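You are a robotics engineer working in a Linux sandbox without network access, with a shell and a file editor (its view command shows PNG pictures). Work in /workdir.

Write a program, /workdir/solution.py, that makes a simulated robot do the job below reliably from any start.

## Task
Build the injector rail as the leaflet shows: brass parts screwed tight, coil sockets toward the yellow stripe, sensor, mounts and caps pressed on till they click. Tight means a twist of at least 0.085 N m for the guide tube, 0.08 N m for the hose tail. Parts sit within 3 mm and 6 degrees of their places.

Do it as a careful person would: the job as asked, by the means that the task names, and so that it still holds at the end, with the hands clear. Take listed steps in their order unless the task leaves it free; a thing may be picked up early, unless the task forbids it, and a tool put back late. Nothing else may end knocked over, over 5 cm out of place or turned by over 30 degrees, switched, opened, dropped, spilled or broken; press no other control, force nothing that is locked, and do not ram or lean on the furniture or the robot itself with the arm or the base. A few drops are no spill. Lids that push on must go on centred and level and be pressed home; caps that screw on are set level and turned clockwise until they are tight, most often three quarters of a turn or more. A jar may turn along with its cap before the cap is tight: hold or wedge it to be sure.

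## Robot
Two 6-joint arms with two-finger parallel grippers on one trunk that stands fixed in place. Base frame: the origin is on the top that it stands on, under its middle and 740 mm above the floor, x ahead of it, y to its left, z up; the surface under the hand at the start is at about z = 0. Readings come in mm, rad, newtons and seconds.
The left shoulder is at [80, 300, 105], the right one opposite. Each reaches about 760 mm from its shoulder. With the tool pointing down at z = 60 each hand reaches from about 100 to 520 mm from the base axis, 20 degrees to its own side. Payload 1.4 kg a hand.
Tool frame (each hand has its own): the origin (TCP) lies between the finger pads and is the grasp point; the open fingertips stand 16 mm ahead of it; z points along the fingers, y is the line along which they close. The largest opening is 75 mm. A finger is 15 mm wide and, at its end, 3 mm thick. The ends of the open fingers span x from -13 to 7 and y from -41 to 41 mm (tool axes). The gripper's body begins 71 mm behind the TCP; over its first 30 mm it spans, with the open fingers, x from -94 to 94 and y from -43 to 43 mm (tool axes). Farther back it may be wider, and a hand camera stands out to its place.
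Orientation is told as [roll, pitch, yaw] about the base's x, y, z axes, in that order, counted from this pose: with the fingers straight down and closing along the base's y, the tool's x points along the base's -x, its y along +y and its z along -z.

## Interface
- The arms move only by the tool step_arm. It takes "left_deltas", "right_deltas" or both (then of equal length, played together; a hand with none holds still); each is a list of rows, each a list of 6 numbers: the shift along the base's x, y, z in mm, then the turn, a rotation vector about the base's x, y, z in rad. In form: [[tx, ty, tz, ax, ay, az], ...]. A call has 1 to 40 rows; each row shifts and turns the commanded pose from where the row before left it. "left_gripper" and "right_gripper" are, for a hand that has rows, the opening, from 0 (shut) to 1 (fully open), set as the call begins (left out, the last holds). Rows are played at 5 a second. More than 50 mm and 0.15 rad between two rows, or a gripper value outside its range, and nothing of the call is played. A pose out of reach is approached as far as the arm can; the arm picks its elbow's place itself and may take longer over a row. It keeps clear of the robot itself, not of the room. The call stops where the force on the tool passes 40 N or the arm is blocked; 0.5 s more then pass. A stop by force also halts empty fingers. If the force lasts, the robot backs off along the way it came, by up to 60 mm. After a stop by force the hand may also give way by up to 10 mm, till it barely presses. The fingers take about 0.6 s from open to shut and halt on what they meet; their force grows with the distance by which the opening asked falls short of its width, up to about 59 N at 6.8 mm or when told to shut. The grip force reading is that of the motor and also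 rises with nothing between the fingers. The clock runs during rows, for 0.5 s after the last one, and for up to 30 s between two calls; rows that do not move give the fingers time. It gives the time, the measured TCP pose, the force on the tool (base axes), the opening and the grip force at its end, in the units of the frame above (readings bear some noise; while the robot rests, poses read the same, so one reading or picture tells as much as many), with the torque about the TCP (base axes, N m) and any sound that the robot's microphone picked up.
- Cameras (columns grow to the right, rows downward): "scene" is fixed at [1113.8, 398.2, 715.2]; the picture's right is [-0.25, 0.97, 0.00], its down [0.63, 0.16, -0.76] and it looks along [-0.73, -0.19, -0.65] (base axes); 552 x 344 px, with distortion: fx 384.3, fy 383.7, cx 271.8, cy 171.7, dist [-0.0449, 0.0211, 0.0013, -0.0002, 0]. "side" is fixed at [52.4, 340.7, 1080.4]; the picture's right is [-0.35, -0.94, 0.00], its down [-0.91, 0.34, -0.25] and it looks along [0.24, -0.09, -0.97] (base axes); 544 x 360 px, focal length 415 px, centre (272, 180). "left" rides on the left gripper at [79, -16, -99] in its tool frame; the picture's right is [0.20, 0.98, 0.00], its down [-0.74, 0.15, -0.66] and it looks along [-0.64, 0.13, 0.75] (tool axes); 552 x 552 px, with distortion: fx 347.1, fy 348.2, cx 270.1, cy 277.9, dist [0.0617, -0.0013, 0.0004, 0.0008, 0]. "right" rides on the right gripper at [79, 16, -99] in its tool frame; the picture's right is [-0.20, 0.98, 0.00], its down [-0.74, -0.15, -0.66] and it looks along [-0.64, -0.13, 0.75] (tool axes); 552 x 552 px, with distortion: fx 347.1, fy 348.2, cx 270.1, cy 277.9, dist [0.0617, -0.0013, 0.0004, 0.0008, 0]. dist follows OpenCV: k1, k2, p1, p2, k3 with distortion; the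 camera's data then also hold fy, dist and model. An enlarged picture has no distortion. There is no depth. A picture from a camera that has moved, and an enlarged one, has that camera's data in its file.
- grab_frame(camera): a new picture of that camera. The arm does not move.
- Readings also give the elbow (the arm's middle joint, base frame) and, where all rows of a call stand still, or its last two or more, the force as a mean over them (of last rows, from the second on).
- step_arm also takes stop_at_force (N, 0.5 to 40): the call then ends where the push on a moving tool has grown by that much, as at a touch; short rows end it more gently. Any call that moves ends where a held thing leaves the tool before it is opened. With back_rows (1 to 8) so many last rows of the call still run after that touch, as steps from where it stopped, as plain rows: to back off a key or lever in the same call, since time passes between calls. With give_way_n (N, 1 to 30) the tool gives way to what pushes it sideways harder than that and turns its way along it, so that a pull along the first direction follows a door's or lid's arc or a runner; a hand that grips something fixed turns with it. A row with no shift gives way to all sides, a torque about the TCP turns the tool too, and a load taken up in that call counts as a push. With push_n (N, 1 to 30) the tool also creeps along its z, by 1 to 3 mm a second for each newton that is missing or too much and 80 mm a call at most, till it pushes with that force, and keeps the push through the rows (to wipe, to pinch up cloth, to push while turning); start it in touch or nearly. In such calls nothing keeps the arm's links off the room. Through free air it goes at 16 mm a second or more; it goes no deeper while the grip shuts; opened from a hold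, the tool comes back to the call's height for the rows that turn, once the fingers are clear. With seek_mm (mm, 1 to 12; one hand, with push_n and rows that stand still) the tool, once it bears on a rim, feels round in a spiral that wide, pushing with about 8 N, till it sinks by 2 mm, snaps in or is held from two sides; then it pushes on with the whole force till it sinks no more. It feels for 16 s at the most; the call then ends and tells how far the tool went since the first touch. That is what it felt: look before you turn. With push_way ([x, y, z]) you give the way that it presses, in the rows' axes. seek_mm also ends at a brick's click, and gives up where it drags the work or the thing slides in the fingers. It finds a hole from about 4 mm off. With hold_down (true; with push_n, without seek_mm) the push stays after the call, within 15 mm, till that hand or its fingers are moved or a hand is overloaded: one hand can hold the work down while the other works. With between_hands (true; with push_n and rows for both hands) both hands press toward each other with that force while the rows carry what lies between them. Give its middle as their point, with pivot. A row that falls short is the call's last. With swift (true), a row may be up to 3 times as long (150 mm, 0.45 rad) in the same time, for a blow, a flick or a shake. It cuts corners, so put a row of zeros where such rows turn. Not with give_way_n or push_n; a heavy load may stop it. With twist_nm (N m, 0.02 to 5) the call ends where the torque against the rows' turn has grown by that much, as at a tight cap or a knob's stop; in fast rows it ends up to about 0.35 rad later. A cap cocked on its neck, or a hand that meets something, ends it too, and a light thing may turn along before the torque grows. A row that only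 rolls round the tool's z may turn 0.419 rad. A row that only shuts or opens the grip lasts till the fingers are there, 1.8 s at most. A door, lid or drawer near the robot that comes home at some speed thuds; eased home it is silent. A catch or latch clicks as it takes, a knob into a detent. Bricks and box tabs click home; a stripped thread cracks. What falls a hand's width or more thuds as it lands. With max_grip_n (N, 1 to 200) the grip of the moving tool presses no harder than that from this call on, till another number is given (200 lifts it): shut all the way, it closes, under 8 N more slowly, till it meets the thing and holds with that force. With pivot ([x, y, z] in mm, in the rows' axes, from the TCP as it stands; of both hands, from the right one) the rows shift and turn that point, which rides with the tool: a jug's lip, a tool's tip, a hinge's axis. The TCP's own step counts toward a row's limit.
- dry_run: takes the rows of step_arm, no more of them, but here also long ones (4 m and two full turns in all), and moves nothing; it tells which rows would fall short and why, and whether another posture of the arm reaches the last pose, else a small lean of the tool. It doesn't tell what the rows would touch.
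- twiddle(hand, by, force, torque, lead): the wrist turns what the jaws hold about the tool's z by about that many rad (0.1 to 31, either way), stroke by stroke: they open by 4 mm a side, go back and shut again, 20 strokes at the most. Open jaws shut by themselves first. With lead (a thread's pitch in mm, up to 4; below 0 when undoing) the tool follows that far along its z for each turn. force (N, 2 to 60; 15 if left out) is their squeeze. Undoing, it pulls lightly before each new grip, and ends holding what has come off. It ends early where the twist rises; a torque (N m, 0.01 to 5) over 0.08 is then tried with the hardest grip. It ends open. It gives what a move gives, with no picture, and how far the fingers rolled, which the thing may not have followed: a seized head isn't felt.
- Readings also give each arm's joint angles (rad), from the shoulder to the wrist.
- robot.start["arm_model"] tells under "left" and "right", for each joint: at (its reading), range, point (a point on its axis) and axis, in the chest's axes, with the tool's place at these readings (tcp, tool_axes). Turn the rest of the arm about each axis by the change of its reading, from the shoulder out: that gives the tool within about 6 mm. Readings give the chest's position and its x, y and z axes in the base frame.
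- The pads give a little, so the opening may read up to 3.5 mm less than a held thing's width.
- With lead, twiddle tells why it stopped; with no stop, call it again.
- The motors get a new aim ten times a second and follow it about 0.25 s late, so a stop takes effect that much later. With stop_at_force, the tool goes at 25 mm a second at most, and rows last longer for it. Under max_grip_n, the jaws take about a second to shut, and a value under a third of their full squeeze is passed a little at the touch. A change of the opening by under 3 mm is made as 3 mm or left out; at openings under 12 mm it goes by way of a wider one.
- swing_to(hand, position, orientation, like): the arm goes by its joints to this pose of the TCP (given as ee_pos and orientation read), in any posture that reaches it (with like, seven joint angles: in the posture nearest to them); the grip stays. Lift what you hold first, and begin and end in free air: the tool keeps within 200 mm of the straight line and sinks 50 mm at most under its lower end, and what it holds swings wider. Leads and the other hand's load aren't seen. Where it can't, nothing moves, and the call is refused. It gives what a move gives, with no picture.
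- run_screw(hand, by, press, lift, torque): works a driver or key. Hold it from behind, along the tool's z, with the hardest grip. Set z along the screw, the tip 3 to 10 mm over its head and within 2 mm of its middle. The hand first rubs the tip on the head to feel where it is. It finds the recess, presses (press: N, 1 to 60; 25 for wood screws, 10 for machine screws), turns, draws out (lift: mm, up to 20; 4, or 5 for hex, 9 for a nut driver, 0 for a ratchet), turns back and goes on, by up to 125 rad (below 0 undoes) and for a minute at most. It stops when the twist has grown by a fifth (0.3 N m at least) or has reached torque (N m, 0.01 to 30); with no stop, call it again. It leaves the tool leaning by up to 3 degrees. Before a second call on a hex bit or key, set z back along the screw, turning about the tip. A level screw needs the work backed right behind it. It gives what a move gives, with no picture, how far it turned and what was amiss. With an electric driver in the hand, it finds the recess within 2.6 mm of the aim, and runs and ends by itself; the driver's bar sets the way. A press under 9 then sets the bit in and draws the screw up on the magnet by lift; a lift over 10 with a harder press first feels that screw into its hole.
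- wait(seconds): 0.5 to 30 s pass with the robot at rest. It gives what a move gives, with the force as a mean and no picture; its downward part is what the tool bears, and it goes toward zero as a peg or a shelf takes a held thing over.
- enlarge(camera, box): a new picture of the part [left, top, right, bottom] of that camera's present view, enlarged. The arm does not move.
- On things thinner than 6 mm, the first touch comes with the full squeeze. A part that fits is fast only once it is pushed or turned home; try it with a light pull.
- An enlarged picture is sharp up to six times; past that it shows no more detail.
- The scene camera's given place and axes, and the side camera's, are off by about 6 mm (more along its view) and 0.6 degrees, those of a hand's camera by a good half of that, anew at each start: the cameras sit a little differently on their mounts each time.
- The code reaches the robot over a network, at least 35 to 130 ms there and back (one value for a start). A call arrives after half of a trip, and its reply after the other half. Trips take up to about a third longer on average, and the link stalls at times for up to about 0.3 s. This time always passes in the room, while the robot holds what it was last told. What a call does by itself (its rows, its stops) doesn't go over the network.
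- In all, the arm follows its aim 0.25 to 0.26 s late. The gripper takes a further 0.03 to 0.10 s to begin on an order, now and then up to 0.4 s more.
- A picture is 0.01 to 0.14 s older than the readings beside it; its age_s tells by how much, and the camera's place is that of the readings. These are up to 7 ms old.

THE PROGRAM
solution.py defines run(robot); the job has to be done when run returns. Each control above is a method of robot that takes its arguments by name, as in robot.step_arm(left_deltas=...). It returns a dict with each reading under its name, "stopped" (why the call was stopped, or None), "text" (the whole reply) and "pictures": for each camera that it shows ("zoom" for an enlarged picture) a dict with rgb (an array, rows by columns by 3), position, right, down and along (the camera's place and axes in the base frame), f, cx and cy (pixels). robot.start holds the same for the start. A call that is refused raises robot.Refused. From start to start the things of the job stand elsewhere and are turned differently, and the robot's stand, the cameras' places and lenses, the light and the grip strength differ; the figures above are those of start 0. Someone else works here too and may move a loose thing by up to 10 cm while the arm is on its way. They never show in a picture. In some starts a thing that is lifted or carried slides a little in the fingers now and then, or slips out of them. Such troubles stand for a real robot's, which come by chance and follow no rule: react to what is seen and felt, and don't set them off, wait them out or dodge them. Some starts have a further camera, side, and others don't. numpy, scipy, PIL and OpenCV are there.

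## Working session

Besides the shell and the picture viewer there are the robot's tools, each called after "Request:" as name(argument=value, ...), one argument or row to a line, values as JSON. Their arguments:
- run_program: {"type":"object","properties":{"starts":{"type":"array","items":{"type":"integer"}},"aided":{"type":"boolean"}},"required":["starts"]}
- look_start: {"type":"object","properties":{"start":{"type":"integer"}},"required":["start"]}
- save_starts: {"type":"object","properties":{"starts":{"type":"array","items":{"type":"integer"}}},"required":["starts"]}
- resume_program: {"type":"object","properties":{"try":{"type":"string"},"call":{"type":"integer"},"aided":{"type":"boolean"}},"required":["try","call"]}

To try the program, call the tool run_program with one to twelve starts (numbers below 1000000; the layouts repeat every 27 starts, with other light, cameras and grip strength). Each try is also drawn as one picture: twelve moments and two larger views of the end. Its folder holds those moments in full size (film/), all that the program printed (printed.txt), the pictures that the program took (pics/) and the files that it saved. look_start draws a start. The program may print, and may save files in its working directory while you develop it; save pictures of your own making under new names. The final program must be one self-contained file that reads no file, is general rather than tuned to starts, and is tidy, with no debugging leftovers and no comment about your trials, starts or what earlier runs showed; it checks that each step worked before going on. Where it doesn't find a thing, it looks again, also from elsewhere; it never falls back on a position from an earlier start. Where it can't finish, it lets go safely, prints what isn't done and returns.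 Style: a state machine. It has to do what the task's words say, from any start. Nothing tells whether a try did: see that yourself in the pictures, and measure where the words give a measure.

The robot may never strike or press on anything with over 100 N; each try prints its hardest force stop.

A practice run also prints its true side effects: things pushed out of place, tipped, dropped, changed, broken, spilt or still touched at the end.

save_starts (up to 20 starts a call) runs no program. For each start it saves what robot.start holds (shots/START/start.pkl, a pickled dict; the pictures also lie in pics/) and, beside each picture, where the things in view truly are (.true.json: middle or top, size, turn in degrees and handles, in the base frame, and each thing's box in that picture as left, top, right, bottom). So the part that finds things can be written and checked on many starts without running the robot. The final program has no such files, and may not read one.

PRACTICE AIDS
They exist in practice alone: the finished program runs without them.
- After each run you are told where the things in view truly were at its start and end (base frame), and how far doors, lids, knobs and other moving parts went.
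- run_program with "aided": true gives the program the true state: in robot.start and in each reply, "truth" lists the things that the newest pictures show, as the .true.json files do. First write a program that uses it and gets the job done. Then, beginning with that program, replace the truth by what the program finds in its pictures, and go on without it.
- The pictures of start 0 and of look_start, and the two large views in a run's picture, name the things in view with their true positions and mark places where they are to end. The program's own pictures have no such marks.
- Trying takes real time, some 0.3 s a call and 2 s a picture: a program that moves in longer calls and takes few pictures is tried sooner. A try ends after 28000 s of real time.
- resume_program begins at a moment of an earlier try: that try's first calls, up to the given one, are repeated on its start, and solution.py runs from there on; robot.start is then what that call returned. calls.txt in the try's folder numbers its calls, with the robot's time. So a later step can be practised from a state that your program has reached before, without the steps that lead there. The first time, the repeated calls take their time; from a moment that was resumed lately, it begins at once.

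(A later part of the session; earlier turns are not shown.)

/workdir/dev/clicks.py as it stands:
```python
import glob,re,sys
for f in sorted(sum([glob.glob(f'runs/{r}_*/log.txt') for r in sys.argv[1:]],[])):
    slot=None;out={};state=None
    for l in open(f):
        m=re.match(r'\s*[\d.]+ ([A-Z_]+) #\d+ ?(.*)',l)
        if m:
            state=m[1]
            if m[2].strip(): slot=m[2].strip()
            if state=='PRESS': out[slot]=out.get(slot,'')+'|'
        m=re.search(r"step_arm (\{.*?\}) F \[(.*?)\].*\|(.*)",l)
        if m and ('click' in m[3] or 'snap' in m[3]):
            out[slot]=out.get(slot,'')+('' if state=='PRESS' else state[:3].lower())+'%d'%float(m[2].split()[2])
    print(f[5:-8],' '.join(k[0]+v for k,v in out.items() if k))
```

Request:
run_program(
  starts=[108,109,110,111,112,113,114,115,116,117,118,119],
)

```text
start 108: the program ran to its end; ended at 2350 s after 1438 calls; force stops 0; side effects: none; picture: runs/038_start108/film.png
truly, at the start (base frame, mm): plunger middle [505.0, 112.0, 13.0], turned -59.0 degrees; injector coil middle [173.0, 92.0, 14.0], turned 153.0 degrees; plunger middle [476.0, -133.0, 13.0], turned -12.0 degrees; injector coil middle [428.0, 80.0, 14.0], turned 104.0 degrees; plunger middle [406.0, 149.0, 13.0], turned 46.0 degrees; injector coil middle [379.0, 378.0, 14.0], turned 15.0 degrees; plunger middle [80.0, -22.0, 13.0], turned -127.0 degrees; injector coil middle [444.0, 235.0, 14.0], turned -154.0 degrees; guide tube middle [351.0, 483.0, 10.0], turned -8.0 degrees; coil cap middle [352.0, -183.0, 8.0], turned -120.0 degrees; guide tube middle [266.0, 465.0, 10.0], turned -32.0 degrees; coil cap middle [445.0, 134.0, 8.0], turned -98.0 degrees; guide tube middle [653.0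, 457.0, 10.0], turned 97.0 degrees; coil cap middle [415.0, -12.0, 8.0], turned 142.0 degrees; guide tube middle [211.0, 366.0, 10.0], turned -71.0 degrees; coil cap middle [470.0, 6.0, 8.0], turned 173.0 degrees
truly, at the end (base frame, mm): plunger middle [322.0, 118.0, 51.0], turned 180.0 degrees; injector coil middle [319.0, 161.0, 64.0], turned -94.0 degrees; plunger middle [325.0, 160.0, 51.0], turned 32.0 degrees; injector coil middle [314.0, 77.0, 64.0], turned -93.0 degrees; injector coil middle [322.0, 203.0, 64.0], turned -94.0 degrees; plunger middle [328.0, 202.0, 51.0], turned 90.0 degrees; injector coil middle [316.0, 119.0, 64.0], turned -94.0 degrees; guide tube middle [319.0, 77.0, 62.0], turned -104.0 degrees; coil cap middle [328.0, 202.0, 86.0], turned -79.0 degrees; guide tube middle [325.0, 161.0, 62.0], turned -154.0 degrees; coil cap middle [319.0, 77.0, 86.0], turned -166.0 degrees; guide tube middle [328.0, 202.0, 62.0], turned 76.0 degrees; coil cap middle [322.0, 119.0, 86.0], turned 61.0 degrees; guide tube middle [322.0, 119.0, 62.0], turned 87.0 degrees; coil cap middle [325.0, 161.0, 86.0], turned -65.0 degrees; hose tail middle [331.0, 243.0, 58.0], turned 88.0 degrees
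t 2350 #################### effort 294 cpu 187

start 109: the program ran to its end; ended at 1916 s after 1235 calls; force stops 0; side effects: none; picture: runs/038_start109/film.png
truly, at the start (base frame, mm): plunger middle [459.0, -10.0, 13.0], turned 83.0 degrees; injector coil middle [261.0, 387.0, 14.0], turned -173.0 degrees; plunger middle [427.0, -61.0, 13.0], turned 145.0 degrees; injector coil middle [443.0, 379.0, 14.0], turned 165.0 degrees; plunger middle [183.0, 239.0, 13.0], turned 2.0 degrees; injector coil middle [521.0, 487.0, 14.0], turned -61.0 degrees; plunger middle [170.0, -39.0, 13.0], turned 123.0 degrees; injector coil middle [410.0, 600.0, 14.0], turned 116.0 degrees; guide tube middle [434.0, 323.0, 10.0], turned -85.0 degrees; coil cap middle [488.0, 366.0, 8.0], turned -161.0 degrees; guide tube middle [232.0, 489.0, 10.0], turned -28.0 degrees; coil cap middle [619.0, 84.0, 8.0], turned -147.0 degrees; guide tube middle [540.0, 611.0, 10.0], turned 98.0 degrees; coil cap middle [474.0, 167.0, 8.0], turned 88.0 degrees; guide tube middle [204.0, 685.0, 10.0], turned 85.0 degrees; coil cap middle [521.0, 219.0, 8.0], turned -68.0 degrees
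truly, at the end (base frame, mm): injector coil middle [375.0, 326.0, 64.0], turned -97.0 degrees; injector coil middle [371.0, 284.0, 64.0], turned -98.0 degrees; injector coil middle [380.0, 368.0, 64.0], turned -96.0 degrees; injector coil middle [384.0, 410.0, 64.0], turned -96.0 degrees; guide tube middle [377.0, 284.0, 62.0], turned 155.0 degrees; coil cap middle [377.0, 284.0, 86.0], turned 81.0 degrees; guide tube middle [381.0, 325.0, 62.0], turned 174.0 degrees; coil cap middle [390.0, 409.0, 86.0], turned -104.0 degrees; guide tube middle [385.0, 367.0, 62.0], turned -145.0 degrees; coil cap middle [385.0, 367.0, 86.0], turned -138.0 degrees; guide tube middle [390.0, 409.0, 62.0], turned 54.0 degrees; coil cap middle [381.0, 325.0, 86.0], turned -157.0 degrees; hose tail middle [394.0, 450.0, 58.0], turned -126.0 degrees; temperature sensor middle [372.0, 243.0, 59.0], turned -115.0 degrees; rubber mount middle [354.0, 454.0, 39.0], turned 163.0 degrees; rubber mount middle [333.0, 247.0, 39.0], turned 96.0 degrees
t 1916 #################### effort 275 cpu 129

start 110: the program ran to its end; ended at 2342 s after 1369 calls; force stops 0; side effects: none; picture: runs/038_start110/film.png
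truly, at the start (base frame, mm): plunger middle [441.0, 335.0, 13.0], turned 180.0 degrees; injector coil middle [273.0, 614.0, 14.0], turned 104.0 degrees; plunger middle [231.0, 255.0, 13.0], turned 21.0 degrees; injector coil middle [577.0, 670.0, 14.0], turned 111.0 degrees; plunger middle [508.0, 223.0, 13.0], turned 58.0 degrees; injector coil middle [491.0, 707.0, 14.0], turned 95.0 degrees; plunger middle [285.0, 164.0, 17.0], turned -103.0 degrees; injector coil middle [143.0, 613.0, 14.0], turned -35.0 degrees; guide tube middle [392.0, 606.0, 10.0], turned -24.0 degrees; coil cap middle [442.0, 147.0, 8.0], turned -143.0 degrees; guide tube middle [472.0, 381.0, 10.0], turned -158.0 degrees; coil cap middle [189.0, 262.0, 8.0], turned 7.0 degrees; guide tube middle [218.0, 330.0, 10.0], turned 74.0 degrees; coil cap middle [202.0, 426.0, 8.0], turned 157.0 degrees; guide tube middle [456.0, 527.0, 10.0], turned -175.0 degrees; coil cap middle [497.0, 53.0, 8.0], turned 49.0 degrees
truly, at the end (base frame, mm): plunger middle [316.0, 351.0, 51.0], turned -175.0 degrees; injector coil middle [314.0, 309.0, 64.0], turned -85.0 degrees; injector coil middle [301.0, 434.0, 64.0], turned -84.0 degrees; plunger middle [311.0, 393.0, 51.0], turned -7.0 degrees; injector coil middle [305.0, 392.0, 64.0], turned -85.0 degrees; injector coil middle [310.0, 350.0, 64.0], turned -84.0 degrees; guide tube middle [307.0, 434.0, 62.0], turned 115.0 degrees; coil cap middle [311.0, 393.0, 86.0], turned -128.0 degrees; guide tube middle [316.0, 351.0, 62.0], turned 96.0 degrees; coil cap middle [316.0, 351.0, 86.0], turned -4.0 degrees; guide tube middle [320.0, 309.0, 62.0], turned -94.0 degrees; coil cap middle [320.0, 309.0, 86.0], turned 96.0 degrees; guide tube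 middle [311.0, 393.0, 62.0], turned 105.0 degrees; coil cap middle [307.0, 434.0, 86.0], turned -139.0 degrees; hose tail middle [303.0, 475.0, 58.0], turned 136.0 degrees; temperature sensor middle [324.0, 268.0, 59.0], turned -115.0 degrees
t 2342 #################### effort 300 cpu 222

start 111: the program ran to its end; ended at 4153 s after 2198 calls; force stops 0; side effects: none; picture: runs/038_start111/film.png
truly, at the start (base frame, mm): plunger middle [557.0, -221.0, 13.0], turned -95.0 degrees; injector coil middle [174.0, 228.0, 14.0], turned 94.0 degrees; plunger middle [304.0, -142.0, 13.0], turned 97.0 degrees; injector coil middle [420.0, 165.0, 14.0], turned 163.0 degrees; plunger middle [490.0, -128.0, 13.0], turned 68.0 degrees; injector coil middle [230.0, 99.0, 14.0], turned 178.0 degrees; plunger middle [769.0, -39.0, 13.0], turned -108.0 degrees; injector coil middle [191.0, 16.0, 14.0], turned 142.0 degrees; guide tube middle [427.0, 95.0, 10.0], turned -14.0 degrees; coil cap middle [301.0, 75.0, 8.0], turned -39.0 degrees; guide tube middle [257.0, 185.0, 10.0], turned 58.0 degrees; coil cap middle [714.0, -43.0, 8.0], turned 1.0 degrees; guide tube middle [323.0, -93.0, 10.0], turned -32.0 degrees; coil cap middle [396.0, -129.0, 8.0], turned -171.0 degrees; guide tube middle [169.0, -67.0, 10.0], turned 81.0 degrees; coil cap middle [687.0, 147.0, 8.0], turned 66.0 degrees
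truly, at the end (base frame, mm): injector coil middle [363.0, -18.0, 64.0], turned -6.0 degrees; injector coil middle [405.0, -23.0, 64.0], turned -8.0 degrees; injector coil middle [488.0, -34.0, 64.0], turned -8.0 degrees; injector coil middle [447.0, -29.0, 64.0], turned -8.0 degrees; guide tube middle [447.0, -23.0, 62.0], turned -67.0 degrees; coil cap middle [447.0, -23.0, 86.0], turned -85.0 degrees; guide tube middle [364.0, -13.0, 62.0], turned 3.0 degrees; coil cap middle [405.0, -18.0, 86.0], turned 1.0 degrees; guide tube middle [489.0, -28.0, 62.0], turned -157.0 degrees; coil cap middle [489.0, -28.0, 86.0], turned 139.0 degrees; guide tube middle [405.0, -18.0, 62.0], turned -97.0 degrees; coil cap middle [364.0, -13.0, 86.0], turned 52.0 degrees; hose tail middle [323.0, -8.0, 58.0], turned -167.0 degrees; temperature sensor middle [530.0, -33.0, 59.0], turned 2.0 degrees; rubber mount middle [525.0, -73.0, 39.0], turned 159.0 degrees; rubber mount middle [318.0, -47.0, 39.0], turned -26.0 degrees
t 4153 #################### effort 352 cpu 1922

start 112: the program ran to its end; ended at 2007 s after 1200 calls; force stops 0; side effects: none; picture: runs/038_start112/film.png
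truly, at the start (base frame, mm): plunger middle [406.0, 409.0, 13.0], turned -42.0 degrees; injector coil middle [394.0, 642.0, 14.0], turned -122.0 degrees; plunger middle [230.0, 439.0, 13.0], turned 29.0 degrees; injector coil middle [437.0, 710.0, 14.0], turned -54.0 degrees; plunger middle [323.0, 84.0, 13.0], turned 116.0 degrees; injector coil middle [481.0, 577.0, 14.0], turned 161.0 degrees; plunger middle [383.0, 210.0, 13.0], turned 146.0 degrees; injector coil middle [634.0, 704.0, 14.0], turned 34.0 degrees; guide tube middle [427.0, 327.0, 10.0], turned -39.0 degrees; coil cap middle [386.0, 456.0, 8.0], turned -141.0 degrees; guide tube middle [347.0, 786.0, 10.0], turned -53.0 degrees; coil cap middle [485.0, 311.0, 8.0], turned -3.0 degrees; guide tube middle [258.0, 730.0, 10.0], turned 106.0 degrees; coil cap middle [335.0, 191.0, 8.0], turned 21.0 degrees; guide tube middle [452.0, 452.0, 10.0], turned 175.0 degrees; coil cap middle [454.0, 213.0, 8.0], turned -15.0 degrees
truly, at the end (base frame, mm): injector coil middle [320.0, 357.0, 64.0], turned -89.0 degrees; injector coil middle [320.0, 399.0, 64.0], turned -90.0 degrees; injector coil middle [319.0, 483.0, 64.0], turned -88.0 degrees; injector coil middle [319.0, 441.0, 64.0], turned -89.0 degrees; guide tube middle [325.0, 399.0, 62.0], turned 140.0 degrees; coil cap middle [325.0, 357.0, 86.0], turned -130.0 degrees; guide tube middle [325.0, 483.0, 62.0], turned -90.0 degrees; coil cap middle [325.0, 399.0, 86.0], turned -89.0 degrees; guide tube middle [325.0, 441.0, 62.0], turned 139.0 degrees; coil cap middle [325.0, 441.0, 86.0], turned 51.0 degrees; guide tube middle [325.0, 357.0, 62.0], turned 131.0 degrees; coil cap middle [325.0, 483.0, 86.0], turned -57.0 degrees; hose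 tail middle [325.0, 524.0, 58.0], turned -109.0 degrees; temperature sensor middle [325.0, 316.0, 59.0], turned -122.0 degrees; rubber mount middle [285.0, 316.0, 39.0], turned 132.0 degrees; rubber mount middle [285.0, 524.0, 39.0], turned 104.0 degrees
t 2006 #################### effort 274 cpu 143

start 113: the program ran to its end; ended at 1846 s after 1092 calls; force stops 0; side effects: none; picture: runs/038_start113/film.png
truly, at the start (base frame, mm): plunger middle [142.0, 526.0, 13.0], turned -116.0 degrees; injector coil middle [395.0, 691.0, 14.0], turned 116.0 degrees; plunger middle [497.0, 433.0, 13.0], turned 126.0 degrees; injector coil middle [277.0, 679.0, 14.0], turned -146.0 degrees; plunger middle [406.0, 82.0, 13.0], turned 76.0 degrees; injector coil middle [307.0, 773.0, 14.0], turned -97.0 degrees; plunger middle [456.0, 302.0, 13.0], turned -43.0 degrees; injector coil middle [474.0, 818.0, 14.0], turned -144.0 degrees; guide tube middle [136.0, 581.0, 10.0], turned -123.0 degrees; coil cap middle [447.0, 145.0, 8.0], turned 171.0 degrees; guide tube middle [27.0, 649.0, 10.0], turned 162.0 degrees; coil cap middle [429.0, 209.0, 8.0], turned 131.0 degrees; guide tube middle [547.0, 675.0, 10.0], turned 8.0 degrees; coil cap middle [500.0, 379.0, 8.0], turned 56.0 degrees; guide tube middle [376.0, 560.0, 10.0], turned -126.0 degrees; coil cap middle [160.0, 169.0, 8.0], turned 159.0 degrees
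truly, at the end (base frame, mm): injector coil middle [321.0, 411.0, 64.0], turned -86.0 degrees; injector coil middle [323.0, 369.0, 64.0], turned -86.0 degrees; injector coil middle [318.0, 453.0, 64.0], turned -86.0 degrees; injector coil middle [316.0, 495.0, 64.0], turned -87.0 degrees; guide tube middle [327.0, 411.0, 62.0], turned 113.0 degrees; coil cap middle [322.0, 495.0, 86.0], turned 151.0 degrees; guide tube middle [322.0, 495.0, 62.0], turned 162.0 degrees; coil cap middle [327.0, 411.0, 86.0], turned -178.0 degrees; guide tube middle [324.0, 453.0, 62.0], turned 154.0 degrees; coil cap middle [329.0, 369.0, 86.0], turned 165.0 degrees; guide tube middle [329.0, 369.0, 62.0], turned 74.0 degrees; coil cap middle [324.0, 453.0, 86.0], turned -172.0 degrees; hose tail middle [319.0, 536.0, 58.0], turned 144.0 degrees; temperature sensor middle [332.0, 328.0, 59.0], turned -110.0 degrees; rubber mount middle [292.0, 326.0, 39.0], turned 101.0 degrees; rubber mount middle [279.0, 534.0, 39.0], turned -85.0 degrees
t 1846 #################### effort 269 cpu 124

start 114: the program ran to its end; ended at 2007 s after 1234 calls; force stops 0; side effects: none; picture: runs/038_start114/film.png
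truly, at the start (base frame, mm): plunger middle [515.0, -82.0, 13.0], turned -106.0 degrees; injector coil middle [229.0, 228.0, 14.0], turned -175.0 degrees; plunger middle [541.0, 148.0, 13.0], turned 31.0 degrees; injector coil middle [510.0, 334.0, 14.0], turned 72.0 degrees; plunger middle [389.0, 29.0, 13.0], turned -19.0 degrees; injector coil middle [452.0, 203.0, 14.0], turned -30.0 degrees; plunger middle [533.0, 68.0, 13.0], turned -161.0 degrees; injector coil middle [427.0, 546.0, 14.0], turned -113.0 degrees; guide tube middle [394.0, 619.0, 10.0], turned 64.0 degrees; coil cap middle [177.0, 97.0, 8.0], turned 177.0 degrees; guide tube middle [635.0, 578.0, 10.0], turned -89.0 degrees; coil cap middle [390.0, -35.0, 8.0], turned -37.0 degrees; guide tube middle [236.0, 343.0, 10.0], turned -139.0 degrees; coil cap middle [254.0, 154.0, 8.0], turned -117.0 degrees; guide tube middle [414.0, 450.0, 10.0], turned 152.0 degrees; coil cap middle [457.0, -131.0, 8.0], turned 82.0 degrees
truly, at the end (base frame, mm): plunger middle [377.0, 247.0, 51.0], turned -55.0 degrees; injector coil middle [370.0, 205.0, 64.0], turned -91.0 degrees; plunger middle [375.0, 163.0, 51.0], turned 10.0 degrees; injector coil middle [371.0, 247.0, 64.0], turned -93.0 degrees; injector coil middle [369.0, 163.0, 64.0], turned -91.0 degrees; plunger middle [376.0, 205.0, 51.0], turned -156.0 degrees; injector coil middle [373.0, 289.0, 64.0], turned -92.0 degrees; guide tube middle [377.0, 247.0, 62.0], turned 108.0 degrees; coil cap middle [376.0, 205.0, 86.0], turned 157.0 degrees; guide tube middle [379.0, 289.0, 62.0], turned 158.0 degrees; coil cap middle [377.0, 247.0, 86.0], turned 111.0 degrees; guide tube middle [375.0, 163.0, 62.0], turned 99.0 degrees; coil cap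 middle [375.0, 163.0, 86.0], turned 164.0 degrees; guide tube middle [376.0, 205.0, 62.0], turned 128.0 degrees; coil cap middle [379.0, 289.0, 86.0], turned 150.0 degrees; hose tail middle [380.0, 330.0, 58.0], turned 109.0 degrees
t 2007 #################### effort 285 cpu 152

start 115: the program ran to its end; ended at 2239 s after 1275 calls; force stops 0; side effects: none; picture: runs/038_start115/film.png
truly, at the start (base frame, mm): plunger middle [512.0, -155.0, 13.0], turned -26.0 degrees; injector coil middle [483.0, 362.0, 14.0], turned -97.0 degrees; plunger middle [447.0, 182.0, 13.0], turned 136.0 degrees; injector coil middle [400.0, 375.0, 14.0], turned 57.0 degrees; plunger middle [384.0, -154.0, 13.0], turned 131.0 degrees; injector coil middle [400.0, 599.0, 14.0], turned -63.0 degrees; plunger middle [142.0, -177.0, 13.0], turned -37.0 degrees; injector coil middle [377.0, 464.0, 14.0], turned -122.0 degrees; guide tube middle [132.0, 418.0, 10.0], turned -163.0 degrees; coil cap middle [504.0, 120.0, 8.0], turned 57.0 degrees; guide tube middle [275.0, 167.0, 10.0], turned 54.0 degrees; coil cap middle [244.0, 86.0, 8.0], turned 144.0 degrees; guide tube middle [445.0, 265.0, 10.0], turned -100.0 degrees; coil cap middle [401.0, -102.0, 8.0], turned -8.0 degrees; guide tube middle [558.0, 480.0, 10.0], turned 63.0 degrees; coil cap middle [204.0, 17.0, 8.0], turned -149.0 degrees
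truly, at the end (base frame, mm): injector coil middle [351.0, 220.0, 64.0], turned -96.0 degrees; injector coil middle [340.0, 95.0, 64.0], turned -95.0 degrees; injector coil middle [347.0, 179.0, 64.0], turned -96.0 degrees; injector coil middle [344.0, 136.0, 64.0], turned -95.0 degrees; guide tube middle [353.0, 178.0, 62.0], turned 76.0 degrees; coil cap middle [350.0, 136.0, 86.0], turned -40.0 degrees; guide tube middle [347.0, 94.0, 62.0], turned 136.0 degrees; coil cap middle [347.0, 94.0, 86.0], turned -98.0 degrees; guide tube middle [350.0, 136.0, 62.0], turned 96.0 degrees; coil cap middle [356.0, 220.0, 86.0], turned 18.0 degrees; guide tube middle [356.0, 220.0, 62.0], turned 125.0 degrees; coil cap middle [353.0, 178.0, 86.0], turned -166.0 degrees; hose tail middle [360.0, 261.0, 58.0], turned 116.0 degrees; temperature sensor middle [343.0, 53.0, 59.0], turned -178.0 degrees; rubber mount middle [320.0, 264.0, 39.0], turned 116.0 degrees; rubber mount middle [303.0, 56.0, 39.0], turned 159.0 degrees
t 2239 #################### effort 284 cpu 309

start 116: the program ran to its end; ended at 1883 s after 1114 calls; force stops 0; side effects: none; picture: runs/038_start116/film.png
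truly, at the start (base frame, mm): plunger middle [157.0, -138.0, 13.0], turned 130.0 degrees; injector coil middle [504.0, 648.0, 14.0], turned 129.0 degrees; plunger middle [225.0, 55.0, 13.0], turned -131.0 degrees; injector coil middle [237.0, 500.0, 14.0], turned -139.0 degrees; plunger middle [366.0, -155.0, 13.0], turned 3.0 degrees; injector coil middle [504.0, 516.0, 14.0], turned -161.0 degrees; plunger middle [419.0, 110.0, 13.0], turned 58.0 degrees; injector coil middle [479.0, 361.0, 14.0], turned 21.0 degrees; guide tube middle [466.0, 231.0, 10.0], turned 160.0 degrees; coil cap middle [393.0, -61.0, 8.0], turned -153.0 degrees; guide tube middle [195.0, 260.0, 10.0], turned 100.0 degrees; coil cap middle [340.0, -218.0, 8.0], turned 72.0 degrees; guide tube middle [185.0, 594.0, 10.0], turned -133.0 degrees; coil cap middle [358.0, 14.0, 8.0], turned -62.0 degrees; guide tube middle [393.0, 202.0, 10.0], turned 102.0 degrees; coil cap middle [445.0, 31.0, 8.0], turned 18.0 degrees
truly, at the end (base frame, mm): injector coil middle [327.0, 228.0, 64.0], turned -90.0 degrees; injector coil middle [329.0, 144.0, 64.0], turned -90.0 degrees; injector coil middle [328.0, 186.0, 64.0], turned -87.0 degrees; injector coil middle [327.0, 270.0, 64.0], turned -90.0 degrees; guide tube middle [334.0, 186.0, 62.0], turned 120.0 degrees; coil cap middle [333.0, 228.0, 86.0], turned -164.0 degrees; guide tube middle [335.0, 144.0, 62.0], turned 91.0 degrees; coil cap middle [333.0, 270.0, 86.0], turned -174.0 degrees; guide tube middle [333.0, 228.0, 62.0], turned -159.0 degrees; coil cap middle [335.0, 144.0, 86.0], turned -131.0 degrees; guide tube middle [333.0, 270.0, 62.0], turned 20.0 degrees; coil cap middle [334.0, 186.0, 86.0], turned -80.0 degrees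; hose tail middle [332.0, 311.0, 58.0], turned 39.0 degrees; temperature sensor middle [336.0, 103.0, 59.0], turned -144.0 degrees; rubber mount middle [296.0, 102.0, 39.0], turned 50.0 degrees; rubber mount middle [292.0, 310.0, 39.0], turned 86.0 degrees
t 1882 #################### effort 275 cpu 147

start 117: the program ran to its end; ended at 1864 s after 1110 calls; force stops 0; side effects: none; picture: runs/038_start117/film.png
truly, at the start (base frame, mm): plunger middle [397.0, 49.0, 13.0], turned -3.0 degrees; injector coil middle [500.0, 301.0, 14.0], turned 133.0 degrees; injector coil middle [289.0, 692.0, 14.0], turned -80.0 degrees; plunger middle [392.0, 256.0, 13.0], turned -90.0 degrees; injector coil middle [421.0, 825.0, 14.0], turned 152.0 degrees; injector coil middle [413.0, 395.0, 14.0], turned 21.0 degrees; guide tube middle [523.0, 504.0, 10.0], turned 80.0 degrees; coil cap middle [207.0, 459.0, 8.0], turned 55.0 degrees; guide tube middle [447.0, 576.0, 10.0], turned 51.0 degrees; coil cap middle [406.0, 300.0, 8.0], turned -161.0 degrees; guide tube middle [192.0, 522.0, 10.0], turned -164.0 degrees; coil cap middle [509.0, 231.0, 8.0], turned -179.0 degrees; guide tube middle [361.0, 714.0, 10.0], turned 174.0 degrees; coil cap middle [216.0, 18.0, 8.0], turned -136.0 degrees; hose tail middle [171.0, 375.0, 10.0], turned -104.0 degrees; temperature sensor middle [368.0, 192.0, 9.0], turned 106.0 degrees
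truly, at the end (base frame, mm): injector coil middle [317.0, 353.0, 64.0], turned -93.0 degrees; injector coil middle [319.0, 395.0, 64.0], turned -93.0 degrees; injector coil middle [321.0, 437.0, 64.0], turned -93.0 degrees; injector coil middle [323.0, 479.0, 64.0], turned -93.0 degrees; guide tube middle [327.0, 437.0, 62.0], turned 167.0 degrees; coil cap middle [323.0, 353.0, 86.0], turned 44.0 degrees; guide tube middle [325.0, 395.0, 62.0], turned 138.0 degrees; coil cap middle [325.0, 395.0, 86.0], turned -141.0 degrees; guide tube middle [323.0, 353.0, 62.0], turned 127.0 degrees; coil cap middle [327.0, 437.0, 86.0], turned 103.0 degrees; guide tube middle [330.0, 479.0, 62.0], turned -160.0 degrees; coil cap middle [330.0, 479.0, 86.0], turned -97.0 degrees; hose tail middle [332.0, 520.0, 58.0], turned -113.0 degrees; temperature sensor middle [321.0, 312.0, 59.0], turned -124.0 degrees; rubber mount middle [281.0, 314.0, 39.0], turned 165.0 degrees; rubber mount middle [292.0, 522.0, 39.0], turned 107.0 degrees
t 1864 #################### effort 269 cpu 127

start 118: the program ran to its end; ended at 1803 s after 1089 calls; force stops 0; side effects: none; picture: runs/038_start118/film.png
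truly, at the start (base frame, mm): plunger middle [205.0, 233.0, 13.0], turned 69.0 degrees; injector coil middle [323.0, 530.0, 14.0], turned -49.0 degrees; plunger middle [260.0, 448.0, 13.0], turned 29.0 degrees; injector coil middle [506.0, 679.0, 14.0], turned -18.0 degrees; plunger middle [543.0, 95.0, 13.0], turned -31.0 degrees; injector coil middle [473.0, 334.0, 14.0], turned -82.0 degrees; plunger middle [214.0, 339.0, 13.0], turned 63.0 degrees; injector coil middle [431.0, 558.0, 14.0], turned 101.0 degrees; guide tube middle [406.0, 654.0, 10.0], turned 115.0 degrees; coil cap middle [452.0, -31.0, 8.0], turned 135.0 degrees; guide tube middle [98.0, 507.0, 10.0], turned -108.0 degrees; coil cap middle [440.0, 421.0, 8.0], turned 176.0 degrees; guide tube middle [214.0, 579.0, 10.0], turned -149.0 degrees; coil cap middle [502.0, 180.0, 8.0], turned -23.0 degrees; guide tube middle [161.0, 414.0, 10.0], turned 80.0 degrees; coil cap middle [444.0, 55.0, 8.0], turned 137.0 degrees
truly, at the end (base frame, mm): injector coil middle [314.0, 304.0, 64.0], turned -93.0 degrees; injector coil middle [317.0, 345.0, 64.0], turned -94.0 degrees; injector coil middle [319.0, 387.0, 64.0], turned -94.0 degrees; injector coil middle [322.0, 429.0, 64.0], turned -95.0 degrees; guide tube middle [327.0, 429.0, 62.0], turned -124.0 degrees; coil cap middle [327.0, 429.0, 86.0], turned -173.0 degrees; guide tube middle [325.0, 387.0, 62.0], turned 177.0 degrees; coil cap middle [320.0, 303.0, 86.0], turned 76.0 degrees; guide tube middle [322.0, 345.0, 62.0], turned 17.0 degrees; coil cap middle [322.0, 345.0, 86.0], turned 107.0 degrees; guide tube middle [320.0, 303.0, 62.0], turned 135.0 degrees; coil cap middle [325.0, 387.0, 86.0], turned -70.0 degrees; hose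 tail middle [330.0, 470.0, 58.0], turned 163.0 degrees; temperature sensor middle [317.0, 262.0, 59.0], turned -122.0 degrees; rubber mount middle [277.0, 265.0, 39.0], turned 168.0 degrees; rubber mount middle [290.0, 472.0, 39.0], turned 124.0 degrees
t 1803 #################### effort 269 cpu 111

start 119: the program ran to its end; ended at 1844 s after 1118 calls; force stops 0; side effects: none; picture: runs/038_start119/film.png
truly, at the start (base frame, mm): plunger middle [527.0, -144.0, 13.0], turned 135.0 degrees; injector coil middle [521.0, 365.0, 14.0], turned -131.0 degrees; plunger middle [208.0, 171.0, 13.0], turned -29.0 degrees; injector coil middle [374.0, 592.0, 14.0], turned 105.0 degrees; plunger middle [423.0, 196.0, 13.0], turned 125.0 degrees; injector coil middle [498.0, 272.0, 14.0], turned -68.0 degrees; plunger middle [417.0, 102.0, 13.0], turned 56.0 degrees; injector coil middle [427.0, 330.0, 14.0], turned -157.0 degrees; guide tube middle [234.0, 478.0, 10.0], turned 99.0 degrees; coil cap middle [448.0, 151.0, 8.0], turned -158.0 degrees; guide tube middle [643.0, 592.0, 10.0], turned -178.0 degrees; coil cap middle [422.0, -79.0, 8.0], turned -76.0 degrees; guide tube middle [436.0, 455.0, 10.0], turned 83.0 degrees; coil cap middle [516.0, 219.0, 8.0], turned 161.0 degrees; guide tube middle [192.0, 275.0, 10.0], turned 30.0 degrees; coil cap middle [115.0, 184.0, 8.0], turned 155.0 degrees
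truly, at the end (base frame, mm): plunger middle [344.0, 356.0, 51.0], turned 157.0 degrees; injector coil middle [337.0, 314.0, 64.0], turned -92.0 degrees; injector coil middle [338.0, 357.0, 64.0], turned -92.0 degrees; injector coil middle [335.0, 273.0, 64.0], turned -92.0 degrees; plunger middle [343.0, 314.0, 51.0], turned 52.0 degrees; injector coil middle [335.0, 230.0, 64.0], turned -91.0 degrees; guide tube middle [342.0, 272.0, 62.0], turned 109.0 degrees; coil cap middle [341.0, 230.0, 86.0], turned 174.0 degrees; guide tube middle [343.0, 314.0, 62.0], turned 108.0 degrees; coil cap middle [344.0, 356.0, 86.0], turned -21.0 degrees; guide tube middle [341.0, 230.0, 62.0], turned 78.0 degrees; coil cap middle [342.0, 272.0, 86.0], turned 64.0 degrees; guide tube middle [344.0, 356.0, 62.0], turned 139.0 degrees; coil cap middle [343.0, 314.0, 86.0], turned 156.0 degrees; hose tail middle [345.0, 397.0, 58.0], turned 119.0 degrees; temperature sensor middle [339.0, 189.0, 59.0], turned -135.0 degrees
t 1844 #################### effort 273 cpu 111
```

```bash
cd /workdir; cp -r src dev/src_ctx12; ls runs | tail -20; python dev/audit.py 038 2>&1 | tail -80
```

```text
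032_start3
033_start3
034_start84
035_start84
036_start3
036_start30
037_start3
037_start30
038_start108
038_start109
038_start110
038_start111
038_start112
038_start113
038_start114
038_start115
038_start116
038_start117
038_start118
038_start119
038_start108 199.9:SET_DOWN/plunger settle 6.6 726.6:SET_DOWN/tube settle 5.8 1421.1:seek/mount 1442.0:seek/mount 1633.9:SET_DOWN/sensor settle 5.7 1677.5:seek/sensor 1772.8:SET_DOWN/tail settle 6.0 1999.3:TURN_COIL/coil settle 6.0 2045.5:seek/coil 2078.8:seek/coil 2190.7:LET_GO/cap settle 5.8 2332.7:seek/cap 12
038_start109 173.0:LET_GO/plunger settle 6.3 1
038_start110 1643.2:SET_DOWN/mount settle 5.7 1
038_start111 125.8:seek/plunger 131.6:CHECK/plunger NONE 176.8:seek/plunger 182.7:CHECK/plunger NONE 316.1:seek/plunger 754.8:DRAW_NEARER/plunger settle 7.7 782.1:PICK/plunger settle 9.2 902.2:seek/tube 2470.1:seek/sensor 2477.5:INSERT/sensor settle 11.2 2513.8:seek/sensor 2524.4:CHECK/sensor NONE 2526.8:CHECK/sensor NONE 2532.9:CHECK/sensor NONE 17
038_start112 724.9:seek/tube 1527.6:BACK_OFF/coil settle 6.8 2
038_start113 849.1:seek/tube 1180.1:seek/sensor 2
038_start114 1505.1:seek/coil 1
038_start115 221.1:seek/plunger 1603.5:SET_DOWN/sensor settle 5.7 1677.1:PRESS/sensor settle 6.1 3
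038_start116 292.0:seek/tube 1164.4:LET_GO/mount settle 5.6 1327.3:SET_DOWN/tail settle 5.9 1550.1:LET_GO/coil settle 5.7 1588.7:seek/coil 1832.5:SET_DOWN/cap heldNone 6
038_start117 885.2:seek/tube 1190.4:SET_DOWN/sensor settle 5.6 2
038_start118 188.0:seek/plunger 193.8:CHECK/plunger NONE 2
038_start119 183.0:PICK/plunger settle 8.1 708.2:seek/tube 2
Counter({'snap': 83, 'rail REJ FIND': 12, 'rail REJ CHECK': 10, 'rail REJ ALIGN': 3, 'rail REJ PRESS': 2, 'rail REJ REACH_BEHIND': 2, 'thud stopped in row # (left hand): the held thing ': 1, 'snap stopped in row # (left hand): it sank and bea': 1})
held cap 111 [0.28 0.44 0.55 0.9 ]; held coil 137 [0.41 0.54 0.62 0.7 ]; held mount 118 [0.61 0.67 0.72 0.85]; held plunger 122 [0.54 0.56 0.69 0.84]; held sensor 44 [0.52 0.59 0.64 0.8 ]; held tail 60 [0.52 0.56 0.61 0.82]; held tube 263 [0.52 0.71 0.76 0.9 ]; loose cap 102 [0.6  0.64 0.73 0.91]; loose coil 125 [0.55 0.64 0.69 0.78]; loose mount 84 [0.63 0.69 0.73 0.86]; loose plunger 121 [0.52 0.53 0.64 0.76]; loose sensor 45 [0.69 0.72 0.74 0.82]; loose tail 45 [0.57 0.6  0.69 0.82]; loose tube 180 [0.61 0.7  0.77 0.88]; seated cap 96 [0.46 0.51 0.58 0.84]; seated coil 108 [0.63 0.64 0.67 0.73]; seated guide tube 196 [0.6  0.66 0.76 0.9 ]; seated hose tail 48 [0.73 0.76 0.78 0.97]; seated mount 48 [0.76 0.77 0.78 0.9 ]; seated plunger 51 [0.41 0.42 0.58 0.71]; seated sensor 27 [0.   0.   0.5  0.91]; 
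```

```bash
cd /workdir; python dev/clicks.py 038 2>&1 | tail -60; wc -l src/*.py
```

```text
038_start108 m|17 m|16 s|23 c|17 c|15 c|15 cins-1
038_start109 m|17 m|17 s|20 c|21 c|23 c|15 c|17
038_start110 m|12 m|13 s|13 c|16 c|13 c|22 c|18
038_start111 m|20 m|14 s|15 c|29 c|26 c||18 c|28
038_start112 m|11 m|17 s|22 c|18 c|12 c|18 c|14
038_start113 m|13 m|19 s|12 c|18 c|17 c|13 c|19
038_start114 m|14 m|13 s|16 c|15 c|13 c|16 c|19
038_start115 m|18 m|20 s|21 c|16 c|21 c|12 c|11
038_start116 m|18 m|15 s|21 c|19 c|17 c|21 c|18
038_start117 m|22 m|13 s|17 c|15 c|18 c|12 c|17
038_start118 m|19 m|17 s|17 c|18 c|15 c|22 c|22
038_start119 m|13 m|13 s|16 c|17 c|17 c|19 c|16
   183 src/a_geo.py
   100 src/b_models.py
    81 src/b_parts.py
   232 src/c_vision.py
   192 src/d_calib.py
   321 src/d_find.py
   181 src/e_room.py
   169 src/f_arm.py
   169 src/g_bench.py
   342 src/h_plan.py
   161 src/i_eyes.py
   562 src/j_job.py
  2693 total
```

```bash
cd /workdir; sed -n 1,300p src/j_job.py
```

```text
# ------------------------------------------------------------------- the job

MOST_EFFORT = 80
THREAD = 8 * math.pi
TIGHT_TWIST = 0.1
PROOF_TURN = 30 * DEG
PRESS_FORCES = (10, 16, 21, 26, 31, 34)
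LEANS = np.array([0, 10, 20, 28, 36, 44]) * DEG


def widest_sweep(yaws):
    """The first yaw and the span of the longest unbroken run in some yaws that go clockwise in steps of 5 degrees."""
    runs = itertools.groupby(enumerate(yaws), lambda pair: round(pair[1] / 5 / DEG + pair[0]) % 72)
    run = max((list(run) for _, run in runs), key=len)
    return run[0][1], (len(run) - 1) * 5 * DEG


class Job:
    """The state machine. Each state is a method that returns the next state."""

    def __init__(self, robot):
        self.robot, self.calibration = robot, Calibration(robot.start)
        self.arms = [Arm(robot, hand, self.calibration) for hand in HANDS]
        self.bench = Bench(self.calibration, self.arms)
        self.eyes = Eyes(self.bench)
        self.slot = self.part = self.planner = self.move = self.nudge = None
        self.held = self.aimed = self.taken_at = self.hover = None
        self.offset, self.slant, self.reviews, self.mishaps = np.eye(4), pose(DOWN), 0, []

    def run(self):
        state = self.start
        while state:
            try:
                state = state()
            except Exception as trouble:
                print("Trouble:", trouble)
                state = {self.put_back: self.back_off, self.back_off: self.get_bearings, self.finish: None}.get(
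                    state, self.put_back)

    # Helpers

    def use(self, arm):
        for other in self.arms:
            if other is not arm and not other.parked:
                self.eyes.travel(other, park_posture(other.hand))
                other.parked = True
        self.arm = arm or self.arm
        return arm

    def spend(self, effort):
        """Counts the work on the present slot, so that it can't go on for ever."""
        self.slot.effort += effort
        if self.slot.effort > MOST_EFFORT:
            raise Trouble("too many attempts at the " + self.slot.kind.name)

    def wake(self, arm):
        """Gets an arm ready that has not worked yet, and takes in what it sees."""
        arm.awake, bench, first = True, self.bench, not self.calibration.x.any()
        views = self.eyes.survey(self.use(arm))
        if first and not find_rail(views, self.calibration):
            arm.follow([arm.q, park_posture(arm.hand)])
            arm.parked = True
            return
        if first:
            bench.find_leaflet(views)
        else:
            for view in sorted(views, key=lambda view: -rail_marks_shown(view, self.calibration)):
                sight_rail(view, self.calibration)
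        views += self.eyes.calibrate(arm)
        if first or bench.leaflet is None:
            bench.find_leaflet(views)
        if first or arm.calibrated:
            bench.update([bench.prepare(view) for view in views])

    def inspect(self, point):
        """Looks at a place from near by, with the arm that suits best. Gives whether that could be done."""
        for arm in sorted(self.arms, key=lambda arm: norm(arm.shoulder - point) - 200 * (arm is self.arm)):
            if arm.calibrated and self.eyes.go_to_see(self.use(arm), point, self.slot.viewpoints):
                self.bench.update([self.eyes.look(arm)[0]])
                return True
        return False

    def has_lead(self):
        return any(part.kind is self.slot.kind and part.score > 0.42 and part.setbacks < 2 for part in self.bench.parts)

    def clicked(self):
        return any(arm.snapped for arm in self.arms)

    def carry(self, T):
        self.eyes.travel(self.arm, self.arm.solve(T, 0), load=load_balls(self.part.kind, self.held))
        self.must_hold()

    def must_hold(self):
        if abs(self.arm.width + 1 - grip_width(self.part.kind, self.move.grasp.held)) > 4:
            raise Trouble("the %s is not held as it should be" % self.part.kind.name)

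    def measure_hold(self, view=None):
        """Looks at how the part sits in the fingers. Gives how far that is from the plan, in mm and degrees."""
        held = self.eyes.held_part(self.arm, self.part.kind, self.held, view)
        self.held = self.held if held is None else held
        return norm((self.held - self.move.held)[:3, 3]), angle(self.held[:3, 2], self.move.held[:3, 2]) / DEG

    def tool_for(self, height=0.0):
        """The tool's pose that brings the held part to some height over its target."""
        spin = 0 if self.part.kind is COIL else heading(inv(self.held) @ self.move.held)
        return inv(self.offset) @ shift(z=height) @ self.move.target @ inv(self.held @ pose(rz(spin)))

    def foot(self):
        return (self.offset @ self.arm.pose @ self.held)[:3, 3]

    def sink(self):
        """Lowers the held part with a light push for as long as it goes down. Gives the height of its foot."""
        height = self.foot()[2]
        for count in range(7):
            self.arm.push(3, rows=7)
            self.must_hold()
            before, height = height, self.foot()[2]
            if height < self.slot.rest or count and before - height < 0.6:
                break
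        return height

    def correct_offset(self, others=()):
        """Looks at the rail, to learn what error the calibration has left in this posture. Gives the view."""
        view, rail = self.eyes.look(self.arm, others)
        if rail is not None:
            self.offset = inv(rail.pose) @ inv(view.camera)
        return view

    def over(self, yaw, z):
        """The pose of a tool that stands over the slot at some height, and then leans about its fingers."""
        return pose(rz(yaw), apply(inv(self.offset), (*self.slot.pose[:2, 3], z))) @ self.slant

    def postures_over(self, arm, z, width):
        """The yaws at which a tool can stand over the slot, as {yaw: posture}, clockwise in order."""
        space = Space(arm, self.bench.blocks(arm, [self.slot]), width)
        free = []
        for yaw in np.arange(0, 360, 5) * DEG:
            q, above = arm.solve(self.over(yaw, z), 0.1), arm.solve(self.over(yaw, z + 30), 0.02)
            if (q is not None and above is not None and above[2] > STRAIGHT_ELBOW and space.room(q) > 0.5
                    and not self.bench.is_barred(self.over(yaw, z))):
                free.append((yaw, q))
        return dict(sorted(free, key=lambda pair: -pair[1][5]))

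    def free_yaws(self, z, width, merit=bool):
        """Chooses the arm for the part in the slot, and the least lean whose yaws merit a 1. Gives the postures."""
        options, reach, self.offset = [], shift(z=-PAD if width else -16), np.eye(4)
        arms = sorted((arm for arm in self.arms if arm.calibrated),
                      key=lambda arm: (self.slot.worked_by.count(arm) // 2, arm is not self.arm))
        for lean, arm in itertools.product(LEANS, arms):
            self.slant = reach @ pose(ry(-lean) @ DOWN) @ reach
            postures = self.postures_over(arm, z, width)
            if postures:
                options.append((-merit(list(postures)), arm, self.slant, postures))
                if options[-1][0] <= -1:
                    break
        if not options:
            raise Trouble("no room over the " + self.slot.kind.name)
        _, arm, self.slant, postures = cheapest(options)
        self.slot.worked_by.append(self.use(arm))
        return postures

    def permits(self, arm, T, out=np.eye(4)):
        """Whether the robot lets an arm into a pose and out of it by some shift. If not, the pose is barred."""
        postures = [arm.solve(T, 0), arm.solve(out @ T, 0)]
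        if all(q is not None and (guard_room(q, arm.hand) >= 60 or arm.is_allowed(q)) for q in postures):
            return True
        self.bench.barred_poses.append(T)
        return False

    def come_down(self, yaw, z, width):
        arm = self.arm
        if not self.permits(arm, self.over(yaw, z), shift(z=30)):
            raise Trouble("the arm may not go over the " + self.slot.kind.name)
        self.eyes.travel(arm, arm.solve(self.over(yaw, z + 30), 0), width)
        arm.settle(self.over(yaw, z + 30), 2.0, tries=2)
        self.correct_offset()
        arm.slide(self.over(yaw, z + 22), 8)
        arm.slide(self.over(yaw, z), 8)
        if arm.settle(self.over(yaw, z), 1.0, tries=3) > 3 and arm.settle(self.over(yaw, z), 1.5, tries=4) > 5:
            raise Trouble("the hand didn't get to the " + self.slot.kind.name)

    def arc(self, first, last, z):
        yaws = np.linspace(first, last, math.ceil(abs(last - first) / 0.135) + 2)[1:]
        return [self.arm.aim_at(self.over(yaw, z)) for yaw in yaws]

    def stroke(self, first, sweep, z, width, pushing=False, **options):
        """Grips the part in the slot, turns it clockwise, lets go and turns back. Gives the turn and any stop."""
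        arm = self.arm
        arm.settle(self.over(first, z), 1.0, tries=3)
        arm.grip(0)
        if arm.width < 2 * self.slot.kind.radius - 5:
            raise Trouble("the fingers missed the " + self.slot.kind.name)
        aims = self.arc(first, first - sweep, z)
        stopped = arm.push(2, aims, **options) if pushing else arm.play(aims, **options)
        turned = sweep / 2 + wrap(first - sweep / 2 - heading(arm.pose[:3, :3] @ DOWN))
        arm.grip(width)
        arm.play(self.arc(first - turned, first, z))
        return turned, stopped

    # States

    def start(self):
        for arm in self.arms:
            arm.follow([arm.q, np.array([arm.q[0], -0.1, 1.45, 1.45, 0, 0])], 0)
        self.arms[1].follow([self.arms[1].q, park_posture("right")])
        self.arms[1].parked = True
        return self.get_bearings

    def get_bearings(self):
        if any(arm.calibrated for arm in self.arms):
            return self.choose_slot
        asleep = [arm for arm in self.arms if not arm.awake]
        if not asleep:
            print("The rail was not found.")
            return self.finish
        self.wake(asleep[0])
        return self.get_bearings

    def choose_slot(self):
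        for self.slot in self.bench.slots:
            slot = self.slot
            if not slot.done and slot.effort <= MOST_EFFORT and (slot.needs is None or slot.needs.done):
                return self.check if slot.filled else self.find
        return self.review if self.reviews < 1 else self.finish

    def find(self):
        while self.mishaps:
            self.inspect(self.mishaps.pop())
        parts = [part for part in self.bench.parts if part.kind is self.slot.kind and part.setbacks < 4]
        if not parts:
            return self.search
        self.spend(0.3)
        part = max(parts, key=lambda part: 3 * min(part.score, 0.5) - part.setbacks - norm(part.centre) / 2000)
        part.setbacks += 1
        if not self.inspect(part.centre):
            part.setbacks += 2
            return self.find
        part = next((other for other in self.bench.parts if other.kind is part.kind and overlap(other, part)), part)
        self.part = self.eyes.loose_part(self.arm, part)
        if self.part is None:
            self.bench.dismissed.append(part)
            return self.find
        return self.find if part.kind is COIL and self.part.clarity < CLEAR and part.setbacks < 2 else self.plan

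    def search(self):
        self.spend(5)
        bench, kind = self.bench, self.slot.kind
        bench.parts = [part for part in bench.parts if part.kind.paint != kind.paint]
        bench.fallen.add(kind)
        self.slot.searches += 1
        if self.slot.searches % 2 == 0:
            return self.comb
        if self.slot.searches > 1:
            bench.dismissed = bench.dismissed[1::2]
        for arm in sorted(self.arms, key=lambda arm: arm is not self.arm):
            if not arm.awake:
                self.wake(arm)
            elif arm.calibrated:
                bench.update([bench.prepare(view) for view in self.eyes.survey(self.use(arm))])
            if self.has_lead():
                return self.find
        for part in in_holder(kind):
            bench.enter(part)
        return self.find

    def comb(self):
        spots = self.slot.unseen or self.bench.lookouts()
        while spots and not self.has_lead():
            spots.sort(key=lambda spot: -norm(spot - self.arm.pose[:3, 3]))
            self.inspect(spots.pop())
        self.slot.unseen = spots
        return self.find

    def plan(self):
        self.spend(0.5)
        ready = [arm for arm in self.arms if arm.calibrated]
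        groups = [ready] + [self.arms] * any(not arm.awake for arm in self.arms)
        for daring, group in itertools.product((False, True), groups):
            self.planner = Planner(self.bench, group, self.part, self.slot, daring)
            self.move = self.planner.next_move()
            if self.move:
                return self.approach
        return self.reach_behind

    def reach_behind(self):
        self.spend(0.5)
        self.nudge = self.planner.nudge()
        if self.nudge is None:
            return self.make_way
        arm, T, way = self.nudge
        self.part.setbacks = 0
        if not arm.awake:
            self.wake(arm)
            return self.find
        if not (self.permits(arm, T, shift(z=RAKE_HOVER)) and self.permits(arm, T, shift(*way))):
            return self.reach_behind
        self.eyes.travel(self.use(arm), arm.solve(shift(z=RAKE_HOVER) @ T, 0), 0)
        return self.draw_nearer
```

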